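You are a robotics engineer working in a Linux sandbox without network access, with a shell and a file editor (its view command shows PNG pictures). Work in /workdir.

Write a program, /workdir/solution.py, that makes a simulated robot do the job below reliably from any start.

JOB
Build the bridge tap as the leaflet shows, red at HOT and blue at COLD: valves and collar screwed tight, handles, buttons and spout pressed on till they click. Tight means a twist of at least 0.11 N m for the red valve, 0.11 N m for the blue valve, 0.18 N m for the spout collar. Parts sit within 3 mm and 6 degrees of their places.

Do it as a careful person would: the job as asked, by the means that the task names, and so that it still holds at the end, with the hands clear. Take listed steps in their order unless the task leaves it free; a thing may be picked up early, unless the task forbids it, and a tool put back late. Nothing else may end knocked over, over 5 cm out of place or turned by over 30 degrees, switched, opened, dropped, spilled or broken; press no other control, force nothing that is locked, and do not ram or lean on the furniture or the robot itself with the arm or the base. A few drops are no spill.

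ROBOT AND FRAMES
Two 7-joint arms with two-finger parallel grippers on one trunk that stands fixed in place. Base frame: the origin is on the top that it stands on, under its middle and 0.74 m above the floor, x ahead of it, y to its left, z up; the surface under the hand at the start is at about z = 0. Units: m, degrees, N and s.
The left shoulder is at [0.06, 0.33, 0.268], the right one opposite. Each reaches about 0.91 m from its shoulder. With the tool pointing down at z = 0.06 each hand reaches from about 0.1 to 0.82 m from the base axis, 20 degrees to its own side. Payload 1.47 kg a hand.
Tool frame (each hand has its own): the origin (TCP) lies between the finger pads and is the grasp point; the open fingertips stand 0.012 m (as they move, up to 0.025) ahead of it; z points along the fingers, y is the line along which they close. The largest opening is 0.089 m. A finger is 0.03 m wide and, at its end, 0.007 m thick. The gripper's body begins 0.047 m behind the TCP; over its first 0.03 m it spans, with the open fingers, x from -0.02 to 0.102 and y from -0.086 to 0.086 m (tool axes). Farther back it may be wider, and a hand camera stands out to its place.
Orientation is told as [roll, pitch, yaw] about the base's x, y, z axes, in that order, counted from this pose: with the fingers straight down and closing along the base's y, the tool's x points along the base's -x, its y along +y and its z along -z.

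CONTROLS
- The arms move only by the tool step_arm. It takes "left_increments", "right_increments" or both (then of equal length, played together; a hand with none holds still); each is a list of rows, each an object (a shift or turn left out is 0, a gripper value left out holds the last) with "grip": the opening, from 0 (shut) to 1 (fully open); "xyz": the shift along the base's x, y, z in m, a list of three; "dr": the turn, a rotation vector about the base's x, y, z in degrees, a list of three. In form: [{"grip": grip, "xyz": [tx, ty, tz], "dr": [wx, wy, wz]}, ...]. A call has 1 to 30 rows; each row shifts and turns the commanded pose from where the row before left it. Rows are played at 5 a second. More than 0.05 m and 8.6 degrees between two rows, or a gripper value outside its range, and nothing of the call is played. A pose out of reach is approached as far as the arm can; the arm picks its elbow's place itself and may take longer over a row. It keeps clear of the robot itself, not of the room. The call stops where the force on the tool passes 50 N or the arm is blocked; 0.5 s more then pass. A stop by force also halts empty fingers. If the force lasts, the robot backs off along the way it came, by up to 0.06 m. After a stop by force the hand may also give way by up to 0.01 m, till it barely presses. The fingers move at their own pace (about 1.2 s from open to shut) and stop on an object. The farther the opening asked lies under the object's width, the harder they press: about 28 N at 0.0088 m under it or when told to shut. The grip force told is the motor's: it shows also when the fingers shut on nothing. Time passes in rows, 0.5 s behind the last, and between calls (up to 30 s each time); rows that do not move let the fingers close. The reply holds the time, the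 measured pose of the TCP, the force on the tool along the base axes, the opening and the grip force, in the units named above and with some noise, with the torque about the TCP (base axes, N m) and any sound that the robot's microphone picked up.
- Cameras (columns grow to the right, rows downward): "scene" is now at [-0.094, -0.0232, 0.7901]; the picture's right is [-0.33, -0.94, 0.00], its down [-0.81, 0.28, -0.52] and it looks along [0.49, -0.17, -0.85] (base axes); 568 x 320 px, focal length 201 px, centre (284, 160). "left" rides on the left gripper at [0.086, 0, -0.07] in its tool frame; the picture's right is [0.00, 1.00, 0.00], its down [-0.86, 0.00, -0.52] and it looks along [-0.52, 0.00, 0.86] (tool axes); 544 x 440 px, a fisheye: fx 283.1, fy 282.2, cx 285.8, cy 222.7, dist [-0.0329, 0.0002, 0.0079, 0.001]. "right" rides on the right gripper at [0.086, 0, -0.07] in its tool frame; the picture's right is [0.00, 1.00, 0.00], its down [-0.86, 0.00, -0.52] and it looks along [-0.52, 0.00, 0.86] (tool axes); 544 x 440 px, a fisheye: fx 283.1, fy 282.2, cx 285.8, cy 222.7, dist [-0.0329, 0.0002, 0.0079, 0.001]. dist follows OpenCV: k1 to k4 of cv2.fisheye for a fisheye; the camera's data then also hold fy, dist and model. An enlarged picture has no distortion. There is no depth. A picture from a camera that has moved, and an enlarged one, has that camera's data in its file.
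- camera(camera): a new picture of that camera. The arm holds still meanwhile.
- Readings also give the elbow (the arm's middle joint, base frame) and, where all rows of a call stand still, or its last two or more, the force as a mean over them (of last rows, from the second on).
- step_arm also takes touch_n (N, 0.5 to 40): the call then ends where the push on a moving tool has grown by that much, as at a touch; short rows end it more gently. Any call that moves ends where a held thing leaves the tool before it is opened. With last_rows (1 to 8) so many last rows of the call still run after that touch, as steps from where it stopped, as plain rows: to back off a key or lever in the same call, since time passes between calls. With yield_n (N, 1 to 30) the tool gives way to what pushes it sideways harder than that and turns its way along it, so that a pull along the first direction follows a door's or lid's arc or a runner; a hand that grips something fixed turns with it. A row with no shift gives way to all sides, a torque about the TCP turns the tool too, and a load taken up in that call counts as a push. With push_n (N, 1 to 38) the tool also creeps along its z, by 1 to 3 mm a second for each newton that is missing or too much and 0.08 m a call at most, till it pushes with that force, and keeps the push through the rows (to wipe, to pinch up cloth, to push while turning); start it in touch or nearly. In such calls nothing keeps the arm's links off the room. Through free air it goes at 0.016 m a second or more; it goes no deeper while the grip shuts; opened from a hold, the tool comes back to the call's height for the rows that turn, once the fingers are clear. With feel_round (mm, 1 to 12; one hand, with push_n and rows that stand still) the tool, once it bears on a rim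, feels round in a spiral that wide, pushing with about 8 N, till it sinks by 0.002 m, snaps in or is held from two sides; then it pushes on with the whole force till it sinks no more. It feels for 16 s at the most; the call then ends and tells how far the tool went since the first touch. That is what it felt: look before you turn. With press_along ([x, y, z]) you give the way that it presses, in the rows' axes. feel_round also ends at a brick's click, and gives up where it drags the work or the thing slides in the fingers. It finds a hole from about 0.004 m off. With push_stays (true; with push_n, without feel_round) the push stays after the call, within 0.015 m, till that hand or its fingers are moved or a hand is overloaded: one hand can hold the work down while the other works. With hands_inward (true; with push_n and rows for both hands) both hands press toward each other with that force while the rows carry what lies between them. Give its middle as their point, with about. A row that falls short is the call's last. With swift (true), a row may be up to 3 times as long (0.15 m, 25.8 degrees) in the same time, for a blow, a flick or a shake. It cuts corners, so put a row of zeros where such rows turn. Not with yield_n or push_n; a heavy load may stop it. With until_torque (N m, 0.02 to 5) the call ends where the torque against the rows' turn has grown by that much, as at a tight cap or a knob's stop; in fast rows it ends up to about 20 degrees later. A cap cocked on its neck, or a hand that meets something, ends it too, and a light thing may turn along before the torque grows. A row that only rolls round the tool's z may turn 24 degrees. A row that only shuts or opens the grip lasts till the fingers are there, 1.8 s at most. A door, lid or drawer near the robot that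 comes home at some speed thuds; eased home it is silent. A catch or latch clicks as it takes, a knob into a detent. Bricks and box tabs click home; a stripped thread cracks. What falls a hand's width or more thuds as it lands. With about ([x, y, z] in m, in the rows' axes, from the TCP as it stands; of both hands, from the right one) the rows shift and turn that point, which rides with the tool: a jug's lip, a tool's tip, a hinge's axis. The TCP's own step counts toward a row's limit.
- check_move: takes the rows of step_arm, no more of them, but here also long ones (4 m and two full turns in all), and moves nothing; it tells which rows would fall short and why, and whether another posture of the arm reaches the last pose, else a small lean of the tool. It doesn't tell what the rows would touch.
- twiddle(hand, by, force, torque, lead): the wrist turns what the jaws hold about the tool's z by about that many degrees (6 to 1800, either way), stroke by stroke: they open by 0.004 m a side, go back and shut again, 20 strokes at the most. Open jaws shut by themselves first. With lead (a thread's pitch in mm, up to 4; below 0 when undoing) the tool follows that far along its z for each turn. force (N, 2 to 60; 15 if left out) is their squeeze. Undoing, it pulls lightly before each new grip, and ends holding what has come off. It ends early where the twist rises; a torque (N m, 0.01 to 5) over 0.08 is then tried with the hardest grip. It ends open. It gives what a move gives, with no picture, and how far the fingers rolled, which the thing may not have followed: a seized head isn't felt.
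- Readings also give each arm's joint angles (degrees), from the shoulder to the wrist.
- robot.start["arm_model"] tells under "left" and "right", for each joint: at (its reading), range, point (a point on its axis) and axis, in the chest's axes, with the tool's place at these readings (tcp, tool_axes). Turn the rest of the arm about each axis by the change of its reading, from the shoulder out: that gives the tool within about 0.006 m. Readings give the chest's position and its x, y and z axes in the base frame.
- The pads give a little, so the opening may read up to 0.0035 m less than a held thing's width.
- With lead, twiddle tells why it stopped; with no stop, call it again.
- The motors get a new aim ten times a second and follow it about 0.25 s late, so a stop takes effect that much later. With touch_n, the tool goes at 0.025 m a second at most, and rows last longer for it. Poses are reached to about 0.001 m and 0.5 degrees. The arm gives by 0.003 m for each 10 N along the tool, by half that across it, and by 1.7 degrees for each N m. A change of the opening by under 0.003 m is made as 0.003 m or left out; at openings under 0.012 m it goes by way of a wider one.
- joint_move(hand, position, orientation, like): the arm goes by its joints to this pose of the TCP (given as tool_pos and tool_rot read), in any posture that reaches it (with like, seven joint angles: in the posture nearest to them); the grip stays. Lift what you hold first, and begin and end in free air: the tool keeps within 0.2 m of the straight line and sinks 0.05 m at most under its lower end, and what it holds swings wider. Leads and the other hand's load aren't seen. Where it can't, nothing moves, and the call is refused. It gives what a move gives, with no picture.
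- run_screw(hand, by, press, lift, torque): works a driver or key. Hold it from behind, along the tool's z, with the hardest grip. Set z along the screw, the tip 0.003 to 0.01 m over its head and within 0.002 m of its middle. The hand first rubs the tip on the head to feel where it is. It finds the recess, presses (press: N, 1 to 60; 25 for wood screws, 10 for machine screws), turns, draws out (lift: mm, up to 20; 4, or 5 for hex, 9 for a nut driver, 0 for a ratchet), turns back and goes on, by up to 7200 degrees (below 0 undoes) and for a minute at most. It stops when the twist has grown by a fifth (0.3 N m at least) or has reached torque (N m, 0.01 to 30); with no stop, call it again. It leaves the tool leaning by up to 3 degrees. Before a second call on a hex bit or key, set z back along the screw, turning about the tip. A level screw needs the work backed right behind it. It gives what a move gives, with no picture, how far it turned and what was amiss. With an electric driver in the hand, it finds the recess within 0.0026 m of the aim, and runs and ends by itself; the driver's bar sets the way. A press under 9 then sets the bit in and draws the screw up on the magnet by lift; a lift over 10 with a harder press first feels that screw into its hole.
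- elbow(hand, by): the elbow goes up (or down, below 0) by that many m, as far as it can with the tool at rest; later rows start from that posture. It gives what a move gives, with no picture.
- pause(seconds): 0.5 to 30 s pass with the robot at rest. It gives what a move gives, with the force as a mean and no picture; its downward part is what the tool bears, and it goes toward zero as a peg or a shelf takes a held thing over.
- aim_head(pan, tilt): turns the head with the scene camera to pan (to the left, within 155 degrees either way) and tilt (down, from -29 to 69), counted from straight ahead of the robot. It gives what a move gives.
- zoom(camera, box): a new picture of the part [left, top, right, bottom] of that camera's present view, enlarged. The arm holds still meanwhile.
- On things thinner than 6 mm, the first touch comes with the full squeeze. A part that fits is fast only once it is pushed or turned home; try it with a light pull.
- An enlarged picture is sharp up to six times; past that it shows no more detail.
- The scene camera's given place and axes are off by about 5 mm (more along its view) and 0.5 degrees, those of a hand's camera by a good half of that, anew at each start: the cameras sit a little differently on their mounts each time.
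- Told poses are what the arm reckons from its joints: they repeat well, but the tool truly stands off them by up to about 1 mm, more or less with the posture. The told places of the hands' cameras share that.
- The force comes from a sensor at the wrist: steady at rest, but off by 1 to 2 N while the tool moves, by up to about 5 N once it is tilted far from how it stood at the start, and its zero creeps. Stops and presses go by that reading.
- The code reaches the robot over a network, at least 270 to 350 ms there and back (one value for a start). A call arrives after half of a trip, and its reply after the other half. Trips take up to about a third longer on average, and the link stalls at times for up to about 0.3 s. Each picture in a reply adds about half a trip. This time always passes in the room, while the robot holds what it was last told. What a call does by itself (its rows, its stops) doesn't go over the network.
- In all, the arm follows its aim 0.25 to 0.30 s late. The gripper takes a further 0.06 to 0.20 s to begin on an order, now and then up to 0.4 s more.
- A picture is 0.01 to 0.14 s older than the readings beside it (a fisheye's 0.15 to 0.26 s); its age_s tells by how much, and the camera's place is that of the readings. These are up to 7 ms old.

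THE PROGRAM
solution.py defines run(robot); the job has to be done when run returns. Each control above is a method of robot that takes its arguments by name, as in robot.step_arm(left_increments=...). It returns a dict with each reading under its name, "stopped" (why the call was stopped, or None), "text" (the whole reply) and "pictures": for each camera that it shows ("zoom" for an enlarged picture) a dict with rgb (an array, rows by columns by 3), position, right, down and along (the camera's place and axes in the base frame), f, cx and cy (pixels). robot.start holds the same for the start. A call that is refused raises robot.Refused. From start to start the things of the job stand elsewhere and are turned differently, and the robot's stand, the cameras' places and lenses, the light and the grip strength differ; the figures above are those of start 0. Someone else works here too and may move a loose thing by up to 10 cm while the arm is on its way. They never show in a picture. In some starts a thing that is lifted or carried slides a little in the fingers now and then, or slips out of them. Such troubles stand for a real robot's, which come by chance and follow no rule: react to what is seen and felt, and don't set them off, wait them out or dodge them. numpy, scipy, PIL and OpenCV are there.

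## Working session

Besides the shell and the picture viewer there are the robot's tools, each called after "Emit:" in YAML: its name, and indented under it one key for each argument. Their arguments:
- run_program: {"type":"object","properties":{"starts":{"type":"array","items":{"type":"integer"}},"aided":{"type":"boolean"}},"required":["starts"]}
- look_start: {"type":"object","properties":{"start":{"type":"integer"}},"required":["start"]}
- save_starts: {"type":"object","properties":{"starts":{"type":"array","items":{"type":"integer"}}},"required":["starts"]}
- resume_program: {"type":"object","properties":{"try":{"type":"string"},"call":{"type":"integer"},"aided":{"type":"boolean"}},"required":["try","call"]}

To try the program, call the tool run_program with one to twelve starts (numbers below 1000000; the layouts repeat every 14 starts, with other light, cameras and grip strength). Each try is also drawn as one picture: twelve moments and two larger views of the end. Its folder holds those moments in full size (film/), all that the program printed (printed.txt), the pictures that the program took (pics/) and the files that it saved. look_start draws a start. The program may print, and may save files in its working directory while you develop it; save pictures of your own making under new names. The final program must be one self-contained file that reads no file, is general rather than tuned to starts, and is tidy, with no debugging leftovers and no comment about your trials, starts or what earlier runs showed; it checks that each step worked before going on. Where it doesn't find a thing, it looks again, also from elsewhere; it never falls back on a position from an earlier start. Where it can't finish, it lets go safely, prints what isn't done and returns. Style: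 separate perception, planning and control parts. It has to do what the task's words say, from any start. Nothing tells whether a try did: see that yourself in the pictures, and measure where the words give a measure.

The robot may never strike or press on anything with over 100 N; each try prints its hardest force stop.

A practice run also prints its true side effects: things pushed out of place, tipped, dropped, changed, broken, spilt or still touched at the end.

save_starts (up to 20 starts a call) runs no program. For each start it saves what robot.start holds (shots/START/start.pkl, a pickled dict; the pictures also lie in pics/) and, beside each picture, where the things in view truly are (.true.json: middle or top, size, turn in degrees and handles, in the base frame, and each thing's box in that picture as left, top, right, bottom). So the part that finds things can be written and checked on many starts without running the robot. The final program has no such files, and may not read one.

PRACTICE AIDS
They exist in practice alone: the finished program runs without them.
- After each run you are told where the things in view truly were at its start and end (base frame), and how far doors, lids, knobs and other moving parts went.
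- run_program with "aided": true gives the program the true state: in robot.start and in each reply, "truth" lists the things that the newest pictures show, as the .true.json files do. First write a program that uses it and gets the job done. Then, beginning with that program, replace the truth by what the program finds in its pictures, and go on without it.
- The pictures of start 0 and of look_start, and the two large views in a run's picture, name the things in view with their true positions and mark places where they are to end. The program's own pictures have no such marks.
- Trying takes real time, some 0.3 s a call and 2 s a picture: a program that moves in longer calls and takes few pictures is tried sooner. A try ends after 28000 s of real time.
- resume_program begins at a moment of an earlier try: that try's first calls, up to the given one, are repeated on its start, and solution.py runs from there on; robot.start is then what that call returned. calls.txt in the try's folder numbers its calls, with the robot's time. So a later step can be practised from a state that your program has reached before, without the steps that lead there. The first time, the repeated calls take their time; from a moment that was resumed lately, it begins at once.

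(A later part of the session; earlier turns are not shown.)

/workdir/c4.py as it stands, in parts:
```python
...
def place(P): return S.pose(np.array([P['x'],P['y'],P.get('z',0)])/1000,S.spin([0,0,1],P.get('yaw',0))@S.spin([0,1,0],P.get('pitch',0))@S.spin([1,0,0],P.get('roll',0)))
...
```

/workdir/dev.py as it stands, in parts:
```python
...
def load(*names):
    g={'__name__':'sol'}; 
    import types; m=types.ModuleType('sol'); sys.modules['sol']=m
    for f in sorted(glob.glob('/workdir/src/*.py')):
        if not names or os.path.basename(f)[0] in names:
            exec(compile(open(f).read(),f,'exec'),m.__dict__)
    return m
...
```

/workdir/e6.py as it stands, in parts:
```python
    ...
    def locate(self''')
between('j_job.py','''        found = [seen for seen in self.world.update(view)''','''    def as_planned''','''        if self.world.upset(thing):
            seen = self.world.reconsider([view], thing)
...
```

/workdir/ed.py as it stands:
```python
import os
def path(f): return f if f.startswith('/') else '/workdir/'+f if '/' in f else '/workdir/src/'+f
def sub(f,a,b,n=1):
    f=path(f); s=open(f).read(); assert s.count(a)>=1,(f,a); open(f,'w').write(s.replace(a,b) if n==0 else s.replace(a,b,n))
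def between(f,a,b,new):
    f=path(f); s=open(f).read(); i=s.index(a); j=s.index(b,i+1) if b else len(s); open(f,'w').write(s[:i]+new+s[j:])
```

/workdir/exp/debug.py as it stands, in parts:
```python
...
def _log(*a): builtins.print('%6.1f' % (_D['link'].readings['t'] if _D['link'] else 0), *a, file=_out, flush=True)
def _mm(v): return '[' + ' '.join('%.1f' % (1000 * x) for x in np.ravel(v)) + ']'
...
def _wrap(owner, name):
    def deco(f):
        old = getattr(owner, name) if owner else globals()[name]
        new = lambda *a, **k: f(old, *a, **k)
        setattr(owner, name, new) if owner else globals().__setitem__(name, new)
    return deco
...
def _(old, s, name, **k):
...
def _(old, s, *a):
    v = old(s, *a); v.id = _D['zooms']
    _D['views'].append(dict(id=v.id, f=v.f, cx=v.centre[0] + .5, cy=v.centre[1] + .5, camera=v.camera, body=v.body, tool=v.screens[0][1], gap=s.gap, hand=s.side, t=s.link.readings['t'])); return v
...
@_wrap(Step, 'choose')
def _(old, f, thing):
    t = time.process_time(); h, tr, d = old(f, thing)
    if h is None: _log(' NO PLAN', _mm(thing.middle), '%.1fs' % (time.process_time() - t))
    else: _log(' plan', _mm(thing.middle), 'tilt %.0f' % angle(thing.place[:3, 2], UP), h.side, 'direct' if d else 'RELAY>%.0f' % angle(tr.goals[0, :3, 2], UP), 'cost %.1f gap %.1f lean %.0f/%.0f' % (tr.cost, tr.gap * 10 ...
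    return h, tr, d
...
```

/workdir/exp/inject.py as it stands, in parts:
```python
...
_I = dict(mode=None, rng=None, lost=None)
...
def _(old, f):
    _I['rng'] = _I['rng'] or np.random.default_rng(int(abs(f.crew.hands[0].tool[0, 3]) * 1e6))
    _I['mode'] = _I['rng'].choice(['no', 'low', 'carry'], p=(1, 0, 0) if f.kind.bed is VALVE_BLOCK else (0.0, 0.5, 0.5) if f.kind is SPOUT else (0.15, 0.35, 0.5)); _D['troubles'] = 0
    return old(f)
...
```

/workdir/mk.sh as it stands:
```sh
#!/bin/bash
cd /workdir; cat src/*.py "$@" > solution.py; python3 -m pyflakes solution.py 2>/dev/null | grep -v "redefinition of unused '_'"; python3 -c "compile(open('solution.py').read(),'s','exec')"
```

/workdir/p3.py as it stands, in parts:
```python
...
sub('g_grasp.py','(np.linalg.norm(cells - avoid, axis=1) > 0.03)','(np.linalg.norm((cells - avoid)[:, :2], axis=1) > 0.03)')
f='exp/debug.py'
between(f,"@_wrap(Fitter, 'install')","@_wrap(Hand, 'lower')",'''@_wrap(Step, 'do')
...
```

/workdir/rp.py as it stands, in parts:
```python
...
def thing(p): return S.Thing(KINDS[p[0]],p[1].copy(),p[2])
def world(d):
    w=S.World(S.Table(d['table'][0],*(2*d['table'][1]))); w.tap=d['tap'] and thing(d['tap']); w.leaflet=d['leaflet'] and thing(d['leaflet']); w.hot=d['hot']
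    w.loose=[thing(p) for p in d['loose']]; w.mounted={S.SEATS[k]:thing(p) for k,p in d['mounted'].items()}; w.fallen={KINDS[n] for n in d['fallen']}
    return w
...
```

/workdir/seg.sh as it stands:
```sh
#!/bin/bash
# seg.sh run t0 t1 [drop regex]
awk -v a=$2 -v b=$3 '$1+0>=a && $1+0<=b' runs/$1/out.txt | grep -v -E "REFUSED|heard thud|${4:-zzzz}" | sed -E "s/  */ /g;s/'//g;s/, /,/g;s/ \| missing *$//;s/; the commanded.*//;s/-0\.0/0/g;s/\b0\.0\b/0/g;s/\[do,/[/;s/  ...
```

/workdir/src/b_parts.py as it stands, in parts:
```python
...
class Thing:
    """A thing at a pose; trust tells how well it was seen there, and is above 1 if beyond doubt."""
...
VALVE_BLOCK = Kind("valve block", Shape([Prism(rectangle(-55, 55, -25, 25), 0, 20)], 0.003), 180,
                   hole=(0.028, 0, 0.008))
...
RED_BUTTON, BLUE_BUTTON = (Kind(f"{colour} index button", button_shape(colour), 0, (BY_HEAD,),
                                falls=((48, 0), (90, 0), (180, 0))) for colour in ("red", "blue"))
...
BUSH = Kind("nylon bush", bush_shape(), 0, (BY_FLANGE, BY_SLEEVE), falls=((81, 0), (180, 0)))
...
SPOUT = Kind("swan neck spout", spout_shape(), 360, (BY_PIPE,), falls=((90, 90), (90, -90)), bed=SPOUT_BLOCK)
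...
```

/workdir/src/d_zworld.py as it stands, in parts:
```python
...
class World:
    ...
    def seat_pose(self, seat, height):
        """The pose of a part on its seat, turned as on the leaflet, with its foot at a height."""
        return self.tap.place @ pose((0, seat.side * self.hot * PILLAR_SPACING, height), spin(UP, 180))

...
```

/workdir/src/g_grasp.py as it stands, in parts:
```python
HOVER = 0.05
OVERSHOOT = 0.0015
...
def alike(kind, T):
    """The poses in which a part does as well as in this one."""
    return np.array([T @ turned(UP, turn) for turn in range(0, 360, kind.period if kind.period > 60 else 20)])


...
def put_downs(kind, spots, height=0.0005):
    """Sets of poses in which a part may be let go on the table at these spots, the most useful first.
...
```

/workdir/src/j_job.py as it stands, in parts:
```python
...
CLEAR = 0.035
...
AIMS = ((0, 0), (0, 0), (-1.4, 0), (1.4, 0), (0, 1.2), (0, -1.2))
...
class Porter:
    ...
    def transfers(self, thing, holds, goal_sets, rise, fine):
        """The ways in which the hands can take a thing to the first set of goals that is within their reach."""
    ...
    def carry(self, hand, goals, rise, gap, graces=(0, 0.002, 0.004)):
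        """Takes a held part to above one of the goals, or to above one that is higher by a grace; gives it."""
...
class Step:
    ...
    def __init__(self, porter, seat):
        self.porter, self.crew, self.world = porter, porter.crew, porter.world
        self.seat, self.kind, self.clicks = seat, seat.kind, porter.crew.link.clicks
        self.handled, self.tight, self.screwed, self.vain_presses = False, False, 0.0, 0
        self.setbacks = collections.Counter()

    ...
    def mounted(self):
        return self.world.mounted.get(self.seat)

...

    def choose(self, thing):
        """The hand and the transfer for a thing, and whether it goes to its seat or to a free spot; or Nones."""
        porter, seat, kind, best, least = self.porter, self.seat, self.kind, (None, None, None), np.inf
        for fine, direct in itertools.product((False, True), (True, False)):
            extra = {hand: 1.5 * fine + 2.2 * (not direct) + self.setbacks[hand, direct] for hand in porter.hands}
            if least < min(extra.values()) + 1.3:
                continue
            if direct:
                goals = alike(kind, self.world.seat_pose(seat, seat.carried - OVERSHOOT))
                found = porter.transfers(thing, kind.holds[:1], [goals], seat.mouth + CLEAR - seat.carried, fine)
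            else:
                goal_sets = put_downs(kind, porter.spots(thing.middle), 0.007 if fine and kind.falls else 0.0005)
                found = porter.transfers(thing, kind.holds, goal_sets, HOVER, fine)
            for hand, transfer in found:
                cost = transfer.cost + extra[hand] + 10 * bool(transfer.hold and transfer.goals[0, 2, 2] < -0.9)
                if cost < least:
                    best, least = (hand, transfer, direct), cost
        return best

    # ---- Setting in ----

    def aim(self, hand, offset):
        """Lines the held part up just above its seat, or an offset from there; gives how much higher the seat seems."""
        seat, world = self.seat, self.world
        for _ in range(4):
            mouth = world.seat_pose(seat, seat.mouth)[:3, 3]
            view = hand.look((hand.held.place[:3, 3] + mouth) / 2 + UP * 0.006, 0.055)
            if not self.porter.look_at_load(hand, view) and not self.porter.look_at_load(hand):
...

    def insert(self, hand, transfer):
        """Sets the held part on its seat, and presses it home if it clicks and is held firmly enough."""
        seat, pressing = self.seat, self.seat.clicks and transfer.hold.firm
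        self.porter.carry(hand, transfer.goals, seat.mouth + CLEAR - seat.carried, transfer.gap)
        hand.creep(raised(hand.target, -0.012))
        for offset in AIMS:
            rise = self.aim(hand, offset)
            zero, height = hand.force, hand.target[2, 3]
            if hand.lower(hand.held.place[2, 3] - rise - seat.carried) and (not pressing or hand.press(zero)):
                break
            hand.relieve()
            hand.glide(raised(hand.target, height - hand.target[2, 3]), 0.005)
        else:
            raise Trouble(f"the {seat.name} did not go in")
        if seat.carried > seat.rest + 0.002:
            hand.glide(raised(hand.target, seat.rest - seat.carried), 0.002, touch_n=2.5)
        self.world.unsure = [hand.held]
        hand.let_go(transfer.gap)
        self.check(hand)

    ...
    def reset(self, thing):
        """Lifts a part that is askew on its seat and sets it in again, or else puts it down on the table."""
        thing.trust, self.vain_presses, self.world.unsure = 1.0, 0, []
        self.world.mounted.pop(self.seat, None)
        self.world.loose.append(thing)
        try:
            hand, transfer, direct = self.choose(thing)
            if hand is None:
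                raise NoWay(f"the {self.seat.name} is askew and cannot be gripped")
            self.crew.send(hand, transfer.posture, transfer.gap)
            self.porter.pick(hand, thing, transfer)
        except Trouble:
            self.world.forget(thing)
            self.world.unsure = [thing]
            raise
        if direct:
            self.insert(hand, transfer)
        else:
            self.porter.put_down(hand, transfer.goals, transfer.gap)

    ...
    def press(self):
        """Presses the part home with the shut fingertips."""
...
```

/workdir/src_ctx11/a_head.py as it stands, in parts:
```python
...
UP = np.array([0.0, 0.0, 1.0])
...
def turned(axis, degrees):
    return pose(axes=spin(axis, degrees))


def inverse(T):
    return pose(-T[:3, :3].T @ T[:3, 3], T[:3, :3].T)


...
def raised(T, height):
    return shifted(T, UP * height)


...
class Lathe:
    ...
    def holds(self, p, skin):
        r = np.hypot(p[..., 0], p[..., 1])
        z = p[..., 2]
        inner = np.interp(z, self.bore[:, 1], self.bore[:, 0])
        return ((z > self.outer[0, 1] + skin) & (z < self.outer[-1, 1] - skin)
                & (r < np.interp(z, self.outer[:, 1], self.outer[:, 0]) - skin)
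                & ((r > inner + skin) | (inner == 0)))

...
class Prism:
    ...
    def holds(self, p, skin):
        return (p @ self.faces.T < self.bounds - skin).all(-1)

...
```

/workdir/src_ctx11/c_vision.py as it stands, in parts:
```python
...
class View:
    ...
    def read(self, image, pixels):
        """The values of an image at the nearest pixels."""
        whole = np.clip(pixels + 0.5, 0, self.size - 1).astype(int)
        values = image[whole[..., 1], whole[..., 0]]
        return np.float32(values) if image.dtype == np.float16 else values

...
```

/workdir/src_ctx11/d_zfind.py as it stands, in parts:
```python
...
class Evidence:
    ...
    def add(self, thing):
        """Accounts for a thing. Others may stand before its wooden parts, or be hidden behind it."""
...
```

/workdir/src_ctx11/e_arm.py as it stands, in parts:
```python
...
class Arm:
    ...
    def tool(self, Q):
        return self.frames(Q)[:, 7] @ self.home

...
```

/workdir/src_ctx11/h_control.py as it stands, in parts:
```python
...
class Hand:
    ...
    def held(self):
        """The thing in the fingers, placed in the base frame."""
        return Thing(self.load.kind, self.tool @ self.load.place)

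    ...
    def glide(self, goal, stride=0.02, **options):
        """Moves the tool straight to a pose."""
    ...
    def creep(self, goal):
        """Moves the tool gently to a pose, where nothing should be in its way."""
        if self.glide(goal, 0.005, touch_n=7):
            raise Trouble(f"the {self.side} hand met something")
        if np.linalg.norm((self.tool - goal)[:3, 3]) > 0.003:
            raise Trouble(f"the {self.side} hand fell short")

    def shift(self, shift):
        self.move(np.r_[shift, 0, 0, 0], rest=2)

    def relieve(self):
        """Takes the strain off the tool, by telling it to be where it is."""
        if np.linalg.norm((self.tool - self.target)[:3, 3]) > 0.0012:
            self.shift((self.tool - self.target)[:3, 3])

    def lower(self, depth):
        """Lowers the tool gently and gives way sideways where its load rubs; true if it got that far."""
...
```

```bash
cd /workdir && export OMP_NUM_THREADS=1 OPENBLAS_NUM_THREADS=1; python3 - <<'E'
from ed import *
between('j_job.py','    def choose(self, thing):','    # ---- Setting in','''    def to_seat(self, thing, fine):
        """The ways to take a thing to the seat."""
        seat = self.seat
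        goals = alike(self.kind, self.world.seat_pose(seat, seat.carried - OVERSHOOT))
        return self.porter.transfers(thing, self.kind.holds[:1], [goals], seat.mouth + CLEAR - seat.carried, fine)

    def to_table(self, thing, fine):
        """The ways to take a thing to a free spot; the spout is laid so that it can go on from there, if it can be."""
        kind, spots = self.kind, self.porter.spots(thing.middle)
        goal_sets = list(put_downs(kind, spots, 0.007 if fine and kind.falls else 0.0005))
        if kind is SPOUT:
            handy = (T for T in goal_sets[0] if T[2, 1] * thing.place[2, 1] > -0.5
                     and any(transfer.cost < 6 for _, transfer in self.to_seat(Thing(kind, T), False)))
            goal_sets.insert(0, np.array(list(itertools.islice(handy, 12))))
        return self.porter.transfers(thing, kind.holds, goal_sets, HOVER, fine)

    def choose(self, thing, directs=(True, False)):
        """The hand and the transfer for a thing, and whether it goes to its seat or to a free spot; or Nones."""
        best, least, detour = (None, None, None), np.inf, 5 if self.kind is SPOUT else 2.2
        for fine, direct in itertools.product((False, True), directs):
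            extra = {hand: 1.5 * fine + detour * (not direct) + self.setbacks[hand, direct] for hand in self.crew.hands}
            if least < min(extra.values()) + 1.3:
                continue
            for hand, transfer in (self.to_seat if direct else self.to_table)(thing, fine):
                cost = transfer.cost + extra[hand] + 10 * bool(transfer.hold and transfer.goals[0, 2, 2] < -0.9)
                if cost < least:
                    best, least = (hand, transfer, direct), cost
        return best

''')
E
./mk.sh; K=10 timeout 570 python3 t36.py 0 1 2 3 4 5 6 7 8 9 10 11 12 13
```

```text
0  spout 90 [ 0.85 -0.33] r R>90 c2.3 g34 15/15 28s | r D c3.1 g34 45/45 2s
1  spout 90 [ 0.21 -0.33] l R>90 c1.6 g34 0/0 24s | r D c4.1 g34 45/45 3s
2  spout 90 [ 0.34 -0.77] r R>90 c0.8 g34 0/0 19s | r D c4.4 g34 45/45 3s
3  spout 90 [ 0.67 -0.54] r R>90 c0.8 g34 0/0 16s | r D c3.9 g34 45/45 1s
4  spout 90 [ 0.44 -0.28] r R>90 c0.9 g34 0/0 25s | r D c3.5 g29 45/45 26s
5  spout 90 [ 0.4 -0.5] r R>90 c0.6 g34 0/0 31s | r D c4.2 g34 60/30 3s
6  spout 90 [ 0.58 -0.21] r R>90 c0.7 g34 0/0 28s | r R>90 c0.9 g34 0/0 29s | r D c3.9 g34 45/45 4s
7  spout 90 [ 0.25 -0.63] r D c5.1 g34 45/45 2s
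8  spout 90 [ 0.69 -0.56] r R>90 c1.1 g34 15/15 23s | r D c3.4 g34 45/45 4s
9  spout 90 [ 0.33 -0.46] r D c3.6 g34 45/45 2s
10  spout 90 [ 0.54 -0.6 ] r D c3.7 g34 60/30 2s
11  spout 90 [ 0.26 -0.49] r D c6.0 g34 45/45 2s
12  spout 90 [ 0.28 -0.76] r R>90 c1.1 g34 0/0 21s | r D c5.0 g34 45/45 1s
13  spout 90 [ 0.46 -0.68] r D c4.3 g34 45/45 2s
```

```bash
cd /workdir && export OMP_NUM_THREADS=1 OPENBLAS_NUM_THREADS=1; ONLY=swan timeout 570 python3 t22.py 0 1 2 3 4 5 6 7 8 9 10 11 12 13 | grep -v berths | cut -c1-150; W=200 ./seg.sh 032_start2 1400 2600 "view|align" | grep -n -E "=====|plan|lower|press|CLICK|TROUBLE|on_seat|picked|STUCK|stopped" | head -60
```

```text
swan neck s [ 0.72 -0.42] r D 1.2 13/15 4s [ -1 20 0 96 -11 55 -131] 2:1.6 -> [ 11 -26 3 132 -7 87 -30] 2:1.2
swan neck s [ 0.22 -0.47] r D 1.4 28/30 6s [ -8 -43 8 147 -18 91 -55] 2:1.4 -> [ 37 -14 5 115 21 101 42] 2:1.4
swan neck s [ 0.32 -0.67] r D 1.6 13/15 3s [ -26 -35 -21 151 -20 50 -153] 2:2.1 -> [ 20 -44 -2 144 4 95 19] 2:1.4
swan neck s [ 0.62 -0.56] r D 1.1 13/15 3s [ -13 11 0 108 -13 54 -120] 2:1.3 -> [ 11 -26 3 132 -7 87 -30] 3:1.2
swan neck s [ 0.36 -0.43] r D 1.0 13/15 4s [ -3 -21 5 139 -10 68 -57] 2:1.2 -> [ 35 -21 12 128 15 83 42] 2:0.9
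swan neck s [ 0.26 -0.58] r D 1.4 28/30 3s [-29 -40 9 148 -23 72 -84] 2:1.4 -> [ 27 -25 3 124 16 107 31] 2:1.5
swan neck s [ 0.38 -0.39] l D 1.6 28/30 5s [ 57 32 17 77 -23 46 -152] 3:2.5 -> [ 49 1 4 101 23 97 51] 3:1.6
swan neck s [ 0.37 -0.63] r D 1.2 13/15 3s [ -36 -19 5 140 -12 54 -111] 2:1.5 -> [ 8 -44 7 143 8 95 12] 2:1.2
swan neck s [ 0.73 -0.44] r D 2.3 13/15 2s [ 37 28 -56 99 30 54 159] 2:2.6 -> [ 27 -26 -10 132 -11 88 -25] 2:1.9
swan neck s [ 0.36 -0.62] r D 1.2 13/15 3s [-33 -10 5 129 -14 62 -77] 2:1.4 -> [ 8 -44 7 143 8 95 12] 2:1.3
swan neck s [ 0.36 -0.46] r D 1.5 13/15 6s [ -9 -42 4 156 -11 62 -105] 2:1.5 -> [ 35 -21 12 128 15 83 43] 2:1.4
swan neck s [ 0.26 -0.69] r D 1.4 13/15 3s [ -55 -34 3 152 -7 50 -145] 2:1.7 -> [ 8 -44 7 143 8 95 12] 2:1.4
swan neck s [ 0.39 -0.63] r D 1.3 13/15 4s [ -38 -25 3 146 -7 48 -144] 2:1.7 -> [ 8 -44 7 143 8 95 12] 2:1.2
swan neck s [ 0.33 -0.61] r D 1.4 13/15 5s [ -36 -37 1 154 -10 54 -134] 2:1.5 -> [ 20 -44 -2 144 4 94 19] 2:1.2
3:1404.2 plan [372.3 -158.5 11.0] tilt 0 right direct cost 2.3 gap 57.5 lean 0/0 
7:1439.5 picked gap 0.044 27.2
10:1471.6 lower r steps 3 foot [230.1 -339.7 151.3] off [-0.5 -0.6 0.3] F [-0.2 -0.2 1. ]
12:1480.6 pressed from z [178.0] by [-0.2 -0.3 -1.6]
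13:1488.6 on_seat 127 [0 0 0.2][0.2 0.2 0.2] 0.59 0.15
14:1488.6 ===== red index button at HOT call 826 [622,312]
15:1497.5 plan [395.2 -53.0 7.8] tilt 0 left direct cost 0.8 gap 31.0 lean 0/0 
18:1528.4 picked gap 0.0188 27.4
20:1534.1 TROUBLE injected [bring,insert,carry,send,travel,follow,<genexpr>,_drop] call 849
21:1547.2 on_seat 131 None 0.20 0.69
24:1577.1 plan [344.3 -106.1 8.7] tilt 48 right direct cost 1.8 gap 31.0 lean 3/45 
28:1606.5 picked gap 0.0188 27.8
31:1634.0 lower r steps 8 foot [229.7 -158.3 170.7] off [-0.2 -0.2 2.2] F [ 0.5 -0.4 8.9]
32:1643.4 on_seat 141 [0 0 2.0][0 0 0] 0.52 0.38
33:1663.2 on_seat 142 [0.1 0 2.2][0 0.1 0] 0.63 0.19
34:1667.3 stopped 929 stopped in row 6 (left hand): the force on the tool passed its limit at 50 N (the readings are from after the stop)
35:1697.3 NO CLICK from z [212.4] by [0.4 1.0 -0.2]
36:1698.8 on_seat 143 [0.1 0 2.0][0 0.1 0] 0.63 0.21
37:1698.8 TROUBLE the red index button at HOT did not click [press] call 951
38:1707.8 on_seat 144 [0.1 0 2.0][-0.1 0.1 0] 0.65 0.22
39:1713.3 on_seat 145 [0 0 0.7][0.1 0 0] 0.63 0.23
40:1747.5 NO CLICK from z [212.4] by [0.1 0.6 -0.1]
41:1749.0 on_seat 146 [0 0 0.9][0 0 0] 0.63 0.21
42:1749.0 TROUBLE the red index button at HOT did not click [press] call 985
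43:1757.8 on_seat 147 [0 0 0.7][-0.1 0 0] 0.65 0.22
44:1757.8 plan [228.3 -160.0 175.5] tilt 0 left direct cost 0.3 gap 31.0 lean 0/0 
46:1772.0 picked gap 0.02 27.7
50:1784.5 lower l steps 0 foot [228.2 -160.2 167.9] off [0.3 0.3 -0.6] F [ 0.1 -0. 0.2]
51:1792.3 on_seat 152 [0 0 -2.1][0 0 0] 0.57 0.19
52:1797.6 on_seat 153 [0 0 -1.7][0.1 0 0] 0.55 0.20
53:1831.8 NO CLICK from z [212.6] by [1.0 -0.2 -0.3]
54:1833.3 on_seat 154 [0 0 1.2][0.1 0 0] 0.63 0.24
55:1833.3 TROUBLE the red index button at HOT did not click [press] call 1042
56:1842.3 on_seat 155 [0.1 -0.1 1.3][0.2 0.2 0] 0.65 0.26
57:1847.7 on_seat 156 [0 0 1.0][0 -0.1 0] 0.63 0.23
58:1881.7 NO CLICK from z [212.2] by [0.2 0 -0.2]
59:1883.2 on_seat 157 [0 0 1.2][0.1 0 0] 0.65 0.20
60:1883.2 TROUBLE the red index button at HOT did not click [press] call 1076
61:1892.5 on_seat 158 [0.1 0 1.7][0.1 0.2 0] 0.66 0.27
62:1892.5 plan [229.0 -160.8 176.4] tilt 0 left direct cost 0.3 gap 31.0 lean 0/0 
64:1906.8 picked gap 0.0204 28.1
67:1922.5 lower l steps 2 foot [228.7 -159.8 169.4] off [-0.3 -0.1 0.9] F [-1. -1.9 6.5]
68:1932.0 on_seat 162 [0.1 -0.1 7.0][0.2 0.2 0] 0.68 0.19
69:1942.4 on_seat 163 [0 0 1.3][0.1 0 0] 0.58 0.22
70:1947.5 on_seat 164 [0 0 1.4][0 0 0] 0.58 0.24
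71:1984.7 NO CLICK from z [212.7] by [0.9 -0.9 -0.5]
72:1986.2 on_seat 165 [0 -0.1 1.5][0.2 0.1 0] 0.64 0.25
73:1986.2 TROUBLE the red index button at HOT did not click [press] call 1144
74:1995.6 on_seat 166 [0 0 0.8][0 -0.1 0] 0.64 0.20
75:2001.0 on_seat 167 [0 -0.1 1.3][0.2 0 0] 0.63 0.23
76:2035.3 NO CLICK from z [212.5] by [0.1 0.1 -0.7]
77:2036.8 on_seat 168 [0 0 1.3][0.1 0 0] 0.67 0.21
78:2036.8 TROUBLE the red index button at HOT did not click [press] call 1178
79:2046.0 on_seat 169 [0 0 1.9][0 0 0] 0.68 0.26
80:2046.0 plan [228.8 -160.6 176.7] tilt 0 left direct cost 0.3 gap 31.0 lean 0/0 
82:2060.6 picked gap 0.02 28.1
85:2075.2 lower l steps 0 foot [228.8 -160.3 169.3] off [-0.1 0.5 0.8] F [-0.2 -0.4 0.6]
86:2083.0 on_seat 173 [-0.1 0 8.6][-0.1 -0.1 0] 0.72 0.16
```

```bash
cd /workdir && for d in runs/029_* runs/030_* runs/031_* runs/032_*; do awk -v d=${d#runs/} '/=====/{s=$3" "$4} / lower | STUCK /{ if (s ~ /index/) {sub(/.*steps/,""); sub(/foot \[[^]]*\]/,""); gsub(/  */," "); printf "%s %s:%s", d, s, $0; f=1}} /pressed|NO CLICK|NO TOUCH/{ if (f) {sub(/^ *[0-9.]+ */,""); print " | " $0; f=0}} /TROUBLE/{ if (f) {print " | TROUBLE"; f=0}}' $d/out.txt; done | cut -c1-150 | awk '{print}' | sed 's/_start/ /;s/ index//;s/from z //' | head -70
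```

```text
030 30 red: 0 off [-0.3 0.3 -0.4] F [ 0.2 -0. 1.9] | pressed [207.9] by [-0.1 -0.2 -1.3]
030 30 blue: 0 off [-0.1 -0.5 -0.4] F [-0.5 -0.3 0.8] | pressed [208.1] by [-0.4 0.1 -1.3]
030 32 red: 0 off [0.6 -0.2 -0.2] F [0.1 0. 0. ] | pressed [208.5] by [-0.2 0.3 -1.0]
030 32 blue: 0 off [0.3 -0.4 -0.6] F [ 0.7 -0.3 0.9] | TROUBLE
030 33 red: 1 off [-0.1 0.7 1.2] F [-1. 0.5 0. ] | pressed [208.4] by [0.1 0.3 -1.4]
030 33 blue: 1 off [0.2 0.0 -0.8] F [-0.6 0.7 0.5] | pressed [208.3] by [-0.2 0.2 -1.1]
030 34 red: 7 off [-0.3 0.4 1.3] F [0.2 0.4 0.7] | pressed [208.0] by [0.1 -0.3 -1.2]
030 34 blue: 0 off [0.2 0.4 -0.1] F [ 0.3 -0.5 0. ] | pressed [208.2] by [0.0 -0.1 -1.2]
030 35 red: 0 off [-0.0 -0.1 -0.1] F [0.4 0.2 0.4] | pressed [207.9] by [0.0 0.2 -1.0]
030 35 blue: 0 off [-0.2 -0.9 1.3] F [-0.7 -2.4 -0.5] | pressed [208.2] by [0.5 -0.1 -1.4]
030 36 red: 0 off [0.3 0.3 -1.7] F [ 0.5 0.7 -0.5] | pressed [208.1] by [0.1 -0.2 -1.4]
030 36 blue: 0 off [0.3 0.4 -1.5] F [0.3 0.8 0.7] | pressed [207.9] by [-0.1 0.1 -1.2]
030 38 red: 0 off [-0.2 -0.1 -1.2] F [ 0. -0.4 0. ] | pressed [207.6] by [-0.4 -0.2 -1.2]
030 38 blue: 0 off [0.1 -0.1 -1.0] F [-0.2 0.1 1. ] | pressed [207.5] by [0.0 -0.2 -1.5]
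030 39 red: 0 off [-0.4 -0.1 -0.2] F [-0.5 0.3 1.3] | pressed [208.7] by [0.0 -0.2 -1.4]
030 39 blue: 0 off [-0.4 -0.5 -0.8] F [-0.7 -0.2 -0.1] | pressed [208.1] by [0.1 0.1 -1.1]
030 40 red: 7 off [-0.1 0.5 0.9] F [0.6 0.2 0.4] | pressed [207.7] by [0.3 0.5 -1.0]
030 40 blue: 7 off [-0.0 0.2 1.3] F [-0. -0.5 0.7] | TROUBLE
030 41 red: 0 off [-1.4 0.1 0.2] F [-1.3 0.1 -0.3] | pressed [208.1] by [-0.1 -0.2 -1.2]
030 41 blue: 7 off [0.4 -0.4 2.2] F [0.3 0.1 0.5] | pressed [208.1] by [-0.4 -0.1 -1.2]
031 30 red: 0 off [-1.1 0.5 0.0] F [-1.1 0.4 0.6] | pressed [208.2] by [-0.2 0.5 -1.5]
031 30 blue: 0 off [0.8 0.6 -0.3] F [1.1 1. 0.4] | pressed [208.0] by [-0.1 -0.4 -1.1]
031 31 red: 0 off [-0.1 1.2 0.0] F [-0.2 0.9 1. ] | pressed [208.3] by [-0.3 0.5 -1.3]
031 31 blue: 2 off [0.1 -0.6 -0.7] F [ 0.4 -2.1 3.4] | pressed [208.0] by [-0.3 0.2 -1.1]
031 37 red: 0 off [-0.4 0.1 -1.2] F [-0.2 -0.5 0.1] | pressed [207.7] by [-0.2 0.9 -1.0]
031 37 blue: 0 off [-0.2 0.9 -0.6] F [0.4 0.8 0.9] | pressed [208.1] by [-0.3 0.0 -1.1]
031 40 red: 3 off [0.8 1.3 -1.5] F [1.3 1.4 3.8] | pressed [208.0] by [-0.4 -0.2 -1.2]
031 40 blue: 8 off [1.0 0.3 1.2] F [ 0.2 -0.1 7.6] | TROUBLE
031 48 red: 1 off [-1.1 -0.4 -0.9] F [-3.2 -0.9 0.2] | pressed [207.9] by [-0.5 -0.5 -1.3]
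031 48 blue: 0 off [-0.3 0.3 -0.8] F [ 0.3 -0.1 0. ] | pressed [208.0] by [0.1 1.1 -1.0]
031 52 red: 0 off [-0.2 0.1 -1.5] F [-0. -0.2 0.6] | pressed [207.7] by [-0.2 0.8 -1.1]
031 52 blue: 0 off [0.0 0.3 -2.0] F [ 0.7 -0.1 0.9] | pressed [207.7] by [0.0 0.3 -1.0]
032 1 red: 0 off [0.5 -0.6 -0.2] F [ 1.3 -2.5 0.3] | pressed [208.0] by [-0.2 0.7 -1.1]
032 1 blue: 0 off [-0.7 0.4 0.9] F [-0.1 0.2 0.1] | pressed [207.8] by [0.1 0.4 -1.0]
032 2 red: 8 off [-0.2 -0.2 2.2] F [ 0.5 -0.4 8.9] | NO CLICK [212.4] by [0.4 1.0 -0.2]
032 2 red: 0 off [0.3 0.3 -0.6] F [ 0.1 -0. 0.2] | NO CLICK [212.6] by [1.0 -0.2 -0.3]
032 2 red: 2 off [-0.3 -0.1 0.9] F [-1. -1.9 6.5] | TROUBLE
032 2 red: 0 off [-0.1 0.5 0.8] F [-0.2 -0.4 0.6] | TROUBLE
032 3 red: 0 off [0.1 -0.4 0.4] F [0.6 0.1 0.3] | pressed [208.2] by [-0.5 0.1 -1.0]
```

```bash
cd /workdir && grep -n "lower" runs/030_start41/out.txt | sed -n 8p | cut -c1-100; t=$(grep "lower" runs/030_start41/out.txt | sed -n 8p | awk '{print $1}'); awk -v t=$t '$2>=t-19 && $2<=t+3' runs/030_start41/moves.txt | sed 's/  */ /g' | cut -c1-290
```

```text
195:1495.0  lower r steps 7 foot [231.7 -339.5 170.7] off [0.4 -0.4 2.2] F [0.3 0.1 0.5]
719 1479.2 step r (2, {'xyz': [0.001, -0.0007, -0.0055], 'dr': [0.0743, -0.0143, 0.0393]}) | [0.2305, -0.3397, 0.2135] [-0.2, 1.2, 80.0] lag [-0.1 0.4 -0.3][-0.3 0.0 0.0] F [-0.7, -1.2, 0.1] M [0.22, -0.1, 0.0] 0.0187 28.5 [ 60. -42. -36. 148. 154. -70. -39.] 
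721 1482.1 step r (1, {'xyz': [0.0003, -0.0006, 0.0008], 'dr': [-0.1858, 0.0031, 0.0002]}) | [0.2312, -0.3404, 0.2152] [-0.2, 1.2, 80.0] lag [0.3 0.3 0.6][-0.1 0.0 0.0] F [-0.6, -1.1, 0.3] M [0.19, -0.07, 0.0] 0.0187 27.8 [ 60. -42. -36. 148. 154. -70. -39.] 
722 1484.6 step r (6, {'xyz': [0.0, 0.0, -0.0028], 'dr': [0.0, 0.0, 0.0]}) {'touch_n': 3} | [0.2314, -0.3407, 0.2011] [-0.2, 1.2, 80.0] lag [0.5 0.0 3.5][-0.1 0.0 0.0] F [-0.6, -1.0, 0.9] M [0.18, -0.06, -0.01] 0.0187 27.8 [ 60. -41. -37. 150. 154. -68. -39.] stopped in row 6 (right hand):
723 1486.0 step r (2, {'xyz': [0.0, 0.0, -0.0017], 'dr': [-0.0, 0.0, 0.0]}) {'touch_n': 3} | [0.2314, -0.3407, 0.2011] [-0.2, 1.2, 80.0] lag [0.5 0.0 3.5][-0.1 0.0 0.0] F [-0.7, -1.1, 0.9] M [0.21, -0.07, -0.01] 0.0187 28.1 [ 60. -41. -37. 150. 154. -68. -39.] stopped in row 2 (right hand)
724 1487.5 step r (2, {'xyz': [0.0, 0.0, -0.0017], 'dr': [-0.0, 0.0, 0.0]}) {'touch_n': 3} | [0.2314, -0.3406, 0.2011] [-0.2, 1.2, 80.0] lag [0.5 0.1 3.5][-0.1 0.0 0.0] F [-0.8, -0.8, 0.8] M [0.17, -0.07, -0.01] 0.0187 27.3 [ 60. -41. -37. 150. 154. -68. -39.] stopped in row 2 (right hand)
725 1489.0 step r (2, {'xyz': [0.0, 0.0, -0.0017], 'dr': [-0.0, 0.0, 0.0]}) {'touch_n': 3} | [0.2314, -0.3406, 0.2011] [-0.2, 1.2, 80.0] lag [0.5 0.1 3.5][-0.1 0.0 0.0] F [-0.6, -0.9, 0.9] M [0.18, -0.05, -0.01] 0.0187 27.5 [ 60. -41. -37. 150. 154. -68. -39.] stopped in row 2 (right hand)
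726 1490.5 step r (2, {'xyz': [0.0, 0.0, -0.0017], 'dr': [-0.0, 0.0, 0.0]}) {'touch_n': 3} | [0.2314, -0.3405, 0.2011] [-0.2, 1.2, 80.0] lag [0.5 0.2 3.5][-0.1 0.0 0.0] F [-0.6, -1.1, 1.0] M [0.22, -0.04, -0.01] 0.0187 27.9 [ 60. -41. -37. 150. 154. -68. -39.] stopped in row 2 (right hand)
727 1492.0 step r (2, {'xyz': [0.0, 0.0, -0.0017], 'dr': [-0.0, 0.0, 0.0]}) {'touch_n': 3} | [0.2314, -0.3405, 0.2011] [-0.2, 1.2, 80.0] lag [0.5 0.2 3.5][-0.1 0.0 0.0] F [-0.5, -0.8, 0.7] M [0.17, -0.03, 0.0] 0.0187 27.8 [ 60. -41. -37. 150. 154. -68. -39.] stopped in row 2 (right hand): 
728 1493.5 step r (2, {'xyz': [0.0, 0.0, -0.0017], 'dr': [-0.0, 0.0, 0.0]}) {'touch_n': 3} | [0.2314, -0.3405, 0.2011] [-0.2, 1.2, 80.0] lag [0.5 0.2 3.5][-0.1 0.0 0.0] F [-0.4, -0.7, 0.8] M [0.16, -0.01, -0.01] 0.0187 27.7 [ 60. -41. -37. 150. 154. -68. -39.] stopped in row 2 (right hand)
729 1495.0 step r (2, {'xyz': [0.0, 0.0, -0.0017], 'dr': [-0.0, 0.0, 0.0]}) {'touch_n': 3} | [0.2314, -0.3404, 0.2011] [-0.2, 1.2, 80.0] lag [0.5 0.3 3.5][-0.1 0.0 0.0] F [-0.6, -0.8, 0.8] M [0.16, -0.04, -0.01] 0.0187 28.1 [ 60. -41. -37. 150. 154. -68. -39.] stopped in row 2 (right hand)
730 1497.1 step r (2, {'grip': 0.2106}) | [0.2304, -0.3404, 0.201] [-0.2, 1.2, 80.0] lag [-0.5 0.3 -0.1][-0.1 0.0 0.0] F [-1.4, -0.8, 0.7] M [0.19, -0.04, 0.0] 0.0187 0.6 [ 60. -41. -37. 150. 154. -68. -39.] 
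```

```bash
cd /workdir && export OMP_NUM_THREADS=1 OPENBLAS_NUM_THREADS=1; python3 - <<'E'
from ed import *
between('j_job.py','    def insert(self, hand, transfer):','''            hand.relieve()
            hand.glide(raised(hand.target, height''','''    def set_in(self, hand, hold, rise):
        """Lowers the held part, and presses it home if it clicks and is held firmly; true if it went in.

        A part that is not held firmly must not bear on anything on the way, as it would tip in the fingers and jam.
        """
        seat, zero = self.seat, hand.force
        if not hand.lower(hand.held.place[2, 3] - rise - seat.carried):
            return False
        if hold.firm:
            return not seat.clicks or hand.press(zero)
        return (hand.force - zero)[2] < 5 or hand.held.place[2, 3] - rise < seat.carried + 0.0005

    def insert(self, hand, transfer):
        """Takes the held part to its seat and leaves it there."""
        seat = self.seat
        self.porter.carry(hand, transfer.goals, seat.mouth + CLEAR - seat.carried, transfer.gap)
        hand.creep(raised(hand.target, -0.012))
        for offset in AIMS:
            rise = self.aim(hand, offset)
            height = hand.target[2, 3]
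            if self.set_in(hand, transfer.hold, rise):
                break
''')
sub('j_job.py','''        """Lifts a part that is askew on its seat and sets it in again, or else puts it down on the table."""
        thing.trust, self.vain_presses, self.world.unsure = 1.0, 0, []
        self.world.mounted.pop(self.seat, None)
        self.world.loose.append(thing)
        try:
            hand, transfer, direct = self.choose(thing)
''','''        """Lifts a part that is askew on its seat and sets it in again.

        If the fingers cannot right it, or if that was tried in vain, it is put on the table to be fetched anew.
        """
        directs = (True, False) if self.kind.holds[0].firm and self.resets % 2 == 0 else (False,)
        thing.trust, self.vain_presses, self.resets, self.world.unsure = 1.0, 0, self.resets + 1, []
        self.world.mounted.pop(self.seat, None)
        self.world.loose.append(thing)
        self.world.fallen.add(self.kind)
        try:
            hand, transfer, direct = self.choose(thing, directs)
''')
sub('j_job.py','''        self.handled, self.tight, self.screwed, self.vain_presses = False, False, 0.0, 0
''','''        self.handled, self.tight, self.screwed, self.vain_presses, self.resets = False, False, 0.0, 0, 0
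''')
sub('exp/debug.py','''def _(old, f, thing):
    t = time.process_time(); h, tr, d = old(f, thing)''','''def _(old, f, thing, *a):
    t = time.process_time(); h, tr, d = old(f, thing, *a)''')
E
./mk.sh; sed -n 1,40p runs/032_start2/calls.txt | cut -c1-120 | head -5; ls exp; cat exp/resume*.py 2>/dev/null | head -60
```

```text
1 5.1 s joint_move
2 7.7 s joint_move
3 8.8 s step_arm
4 10.9 s step_arm
5 14.2 s joint_move
base.py
debug.py
drops.py
e1.py
e10.py
e11.py
e12.py
e13.py
e14.py
e15.py
e2.py
e3.py
e4.py
e5.py
e6.py
e7.py
e8.py
e9.py
inject.py
lab.py
margin.py
rel.py
s1.py
```

```bash
cd /workdir && python3 - <<'E'
s=open('exp/inject.py').read()
s=s.replace("p=(1, 0, 0) if f.kind.bed is VALVE_BLOCK else (0.0, 0.5, 0.5) if f.kind is SPOUT else (0.15, 0.35, 0.5))","p=(0.0, 0.7, 0.3) if f.kind is SPOUT else (0.0, 0.6, 0.4) if f.kind is BUSH else (1, 0, 0))")
s+='''
@_wrap(Step, 'set_in')
def _(old, f, h, hold, rise):
    first = not getattr(f, 'meddled', False); f.meddled = True
    if first and f.kind is SPOUT:
        d = _I['rng'].choice([-9, 7, 12, -5]); P = h.held.place; _log('INJECT swivel', d)
        h.glide(P @ turned(UP, d) @ inverse(h.load.place), 0.005)
    if first and not hold.firm:
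        d = 0.0027 * h.tool[:3, 0] * (1, 1, 0) * _I['rng'].choice([-1, 1]); _log('INJECT offset', _mm(d)); h.shift(d)
        if f.kind is BLUE_BUTTON: old(f, h, hold, rise); return True
    ok = old(f, h, hold, rise); ok or _log(' NOT IN'); return ok
'''
open('exp/inject2.py','w').write(s)
E
./mk.sh exp/debug.py exp/inject2.py
```

```text
(no output)
```

Emit:
run_program:
  starts: [1,2,3,5]
  aided: true

```text
start 1: the program ran to its end; ended at 1772 s after 963 calls; force stops 0; side effects: none; picture: runs/033_start1/film.png
truly, at the start (base frame, m): valve shroud middle [0.108, -0.185, 0.016], turned 39.0 degrees; valve shroud middle [0.371, -0.097, 0.016], turned 42.0 degrees; nylon bush middle [0.535, -0.325, 0.013], turned 41.0 degrees; red valve middle [0.113, 0.092, 0.012], turned -107.0 degrees; cross handle middle [0.226, 0.371, 0.011], turned -83.0 degrees; red index button middle [0.299, 0.042, 0.008], turned -1.0 degrees; blue valve middle [0.115, 0.192, 0.012], turned -179.0 degrees; cross handle middle [0.379, 0.111, 0.011], turned 74.0 degrees; blue index button middle [0.291, 0.095, 0.008], turned -177.0 degrees; spout collar middle [0.305, -0.199, 0.013], turned 147.0 degrees; swan neck spout middle [0.219, -0.471, 0.092], turned -35.0 degrees; leaflet middle [0.573, 0.011, 0.133], turned -81.0 degrees; spout block middle [0.231, -0.453, 0.02], turned -35.0 degrees; valve block middle [0.2, 0.2, 0.01], turned -90.0 degrees
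truly, at the end (base frame, m): valve shroud middle [0.23, -0.14, 0.131], turned 72.0 degrees; valve shroud middle [0.23, 0.04, 0.131], turned 62.0 degrees; nylon bush middle [0.23, -0.05, 0.127], turned -107.0 degrees; red valve middle [0.23, 0.04, 0.128], turned -141.0 degrees; cross handle middle [0.23, -0.14, 0.161], turned 1.0 degrees; red index button middle [0.23, 0.04, 0.175], turned -25.0 degrees; blue valve middle [0.23, -0.14, 0.128], turned -69.0 degrees; cross handle middle [0.23, 0.04, 0.161], turned 90.0 degrees; blue index button middle [0.23, -0.14, 0.175], turned 163.0 degrees; spout collar middle [0.23, -0.05, 0.132], turned 169.0 degrees; swan neck spout middle [0.181, -0.056, 0.199], turned -83.0 degrees; spout block middle [0.231, -0.453, 0.02], turned -35.0 degrees
Stopped because the swan neck spout does not point as it should. Not done: swan neck spout.

start 2: the program ran to its end; ended at 3737 s after 2028 calls; force stops 0; side effects: bt spout on the floor; picture: runs/033_start2/film.png
truly, at the start (base frame, m): valve shroud middle [0.189, -0.573, 0.016], turned 59.0 degrees; valve shroud middle [0.388, -0.447, 0.016], turned 158.0 degrees; nylon bush middle [0.188, -0.452, 0.013], turned 63.0 degrees; red valve middle [0.12, 0.01, 0.012], turned -49.0 degrees; cross handle middle [0.203, 0.194, 0.011], turned 30.0 degrees; red index button middle [0.396, -0.056, 0.008], turned 78.0 degrees; blue valve middle [0.18, 0.077, 0.012], turned 78.0 degrees; cross handle middle [0.382, 0.031, 0.011], turned 180.0 degrees; blue index button middle [0.28, -0.018, 0.008], turned -91.0 degrees; spout collar middle [0.307, -0.355, 0.013], turned -40.0 degrees; swan neck spout middle [0.32, -0.667, 0.092], turned 29.0 degrees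; spout block middle [0.309, -0.648, 0.02], turned 29.0 degrees; valve block middle [0.202, 0.005, 0.01], turned -100.0 degrees; leaflet middle [0.57, -0.151, 0.133], turned -92.0 degrees
truly, at the end (base frame, m): valve shroud middle [0.231, -0.34, 0.131], turned 155.0 degrees; valve shroud middle [0.23, -0.159, 0.131], turned 139.0 degrees; nylon bush middle [0.231, -0.25, 0.127], turned 33.0 degrees; red valve middle [0.23, -0.16, 0.128], turned -120.0 degrees; cross handle middle [0.23, -0.16, 0.161], turned 0.0 degrees; red index button middle [0.23, -0.16, 0.175], turned 63.0 degrees; blue valve middle [0.23, -0.34, 0.128], turned -60.0 degrees; cross handle middle [0.23, -0.34, 0.161], turned -90.0 degrees; blue index button middle [0.23, -0.34, 0.175], turned 52.0 degrees; spout collar middle [0.23, -0.25, 0.133], turned -4.0 degrees; swan neck spout middle [0.252, -0.988, -0.728], turned 67.0 degrees
Stopped because the swan neck spout was not found. Not done: swan neck spout.

start 3: the program ran to its end; ended at 1871 s after 1033 calls; force stops 0; side effects: none; picture: runs/033_start3/film.png
truly, at the start (base frame, m): valve shroud middle [0.39, -0.142, 0.016], turned -138.0 degrees; valve shroud middle [0.599, -0.341, 0.016], turned 57.0 degrees; nylon bush middle [0.421, -0.445, 0.013], turned -55.0 degrees; red valve middle [0.223, -0.179, 0.012], turned 111.0 degrees; cross handle middle [0.028, -0.208, 0.011], turned 84.0 degrees; red index button middle [0.314, -0.072, 0.008], turned -61.0 degrees; blue valve middle [0.141, -0.056, 0.012], turned 37.0 degrees; cross handle middle [0.171, 0.032, 0.011], turned 55.0 degrees; blue index button middle [0.213, -0.066, 0.008], turned 149.0 degrees; spout collar middle [0.52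, -0.412, 0.013], turned -120.0 degrees; swan neck spout middle [0.618, -0.562, 0.092], turned 23.0 degrees; leaflet middle [0.575, -0.031, 0.133], turned -28.0 degrees; valve block middle [0.133, -0.108, 0.01], turned -32.0 degrees
truly, at the end (base frame, m): valve shroud middle [0.275, -0.233, 0.131], turned -151.0 degrees; valve shroud middle [0.403, -0.361, 0.131], turned 41.0 degrees; nylon bush middle [0.34, -0.297, 0.127], turned 57.0 degrees; red valve middle [0.276, -0.233, 0.128], turned -35.0 degrees; cross handle middle [0.403, -0.361, 0.161], turned 135.0 degrees; red index button middle [0.276, -0.233, 0.175], turned -57.0 degrees; blue valve middle [0.403, -0.361, 0.128], turned -35.0 degrees; cross handle middle [0.276, -0.233, 0.161], turned 45.0 degrees; blue index button middle [0.403, -0.361, 0.175], turned 70.0 degrees; spout collar middle [0.339, -0.297, 0.133], turned -89.0 degrees; swan neck spout middle [0.308, -0.335, 0.199], turned -39.0 degrees
Stopped because the swan neck spout does not point as it should. Not done: swan neck spout.

start 5: the program ran to its end; ended at 3064 s after 1705 calls; force stops 0; side effects: bt spout on the floor; picture: runs/033_start5/film.png
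truly, at the start (base frame, m): valve shroud middle [0.006, -0.539, 0.016], turned -163.0 degrees; valve shroud middle [0.056, -0.176, 0.016], turned 7.0 degrees; nylon bush middle [0.389, -0.366, 0.013], turned 46.0 degrees; red valve middle [0.212, 0.037, 0.041], turned -95.0 degrees; cross handle middle [0.095, 0.207, 0.011], turned 19.0 degrees; red index button middle [0.28, 0.078, 0.008], turned -87.0 degrees; blue valve middle [0.127, 0.092, 0.012], turned 116.0 degrees; cross handle middle [0.457, 0.145, 0.011], turned 69.0 degrees; blue index button middle [0.406, 0.072, 0.008], turned -68.0 degrees; spout collar middle [0.292, -0.344, 0.013], turned -136.0 degrees; swan neck spout middle [0.262, -0.579, 0.092], turned -21.0 degrees; spout block middle [0.27, -0.558, 0.02], turned -21.0 degrees; leaflet middle [0.548, -0.243, 0.133], turned -93.0 degrees; valve block middle [0.214, 0.065, 0.01], turned -95.0 degrees
truly, at the end (base frame, m): valve shroud middle [0.23, -0.06, 0.131], turned 98.0 degrees; valve shroud middle [0.23, -0.24, 0.131], turned -173.0 degrees; nylon bush middle [0.23, -0.15, 0.127], turned 165.0 degrees; red valve middle [0.23, -0.06, 0.128], turned -157.0 degrees; cross handle middle [0.23, -0.06, 0.161], turned -90.0 degrees; red index button middle [0.23, -0.06, 0.175], turned -107.0 degrees; blue valve middle [0.23, -0.24, 0.128], turned -40.0 degrees; cross handle middle [0.23, -0.24, 0.161], turned 90.0 degrees; blue index button middle [0.23, -0.24, 0.175], turned 113.0 degrees; spout collar middle [0.23, -0.15, 0.133], turned 168.0 degrees; swan neck spout middle [0.01, -0.892, -0.728], turned -25.0 degrees; spout block middle [0.27, -0.558, 0.02], turned -20.0 degrees
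Stopped because the swan neck spout was not found. Not done: swan neck spout.
```

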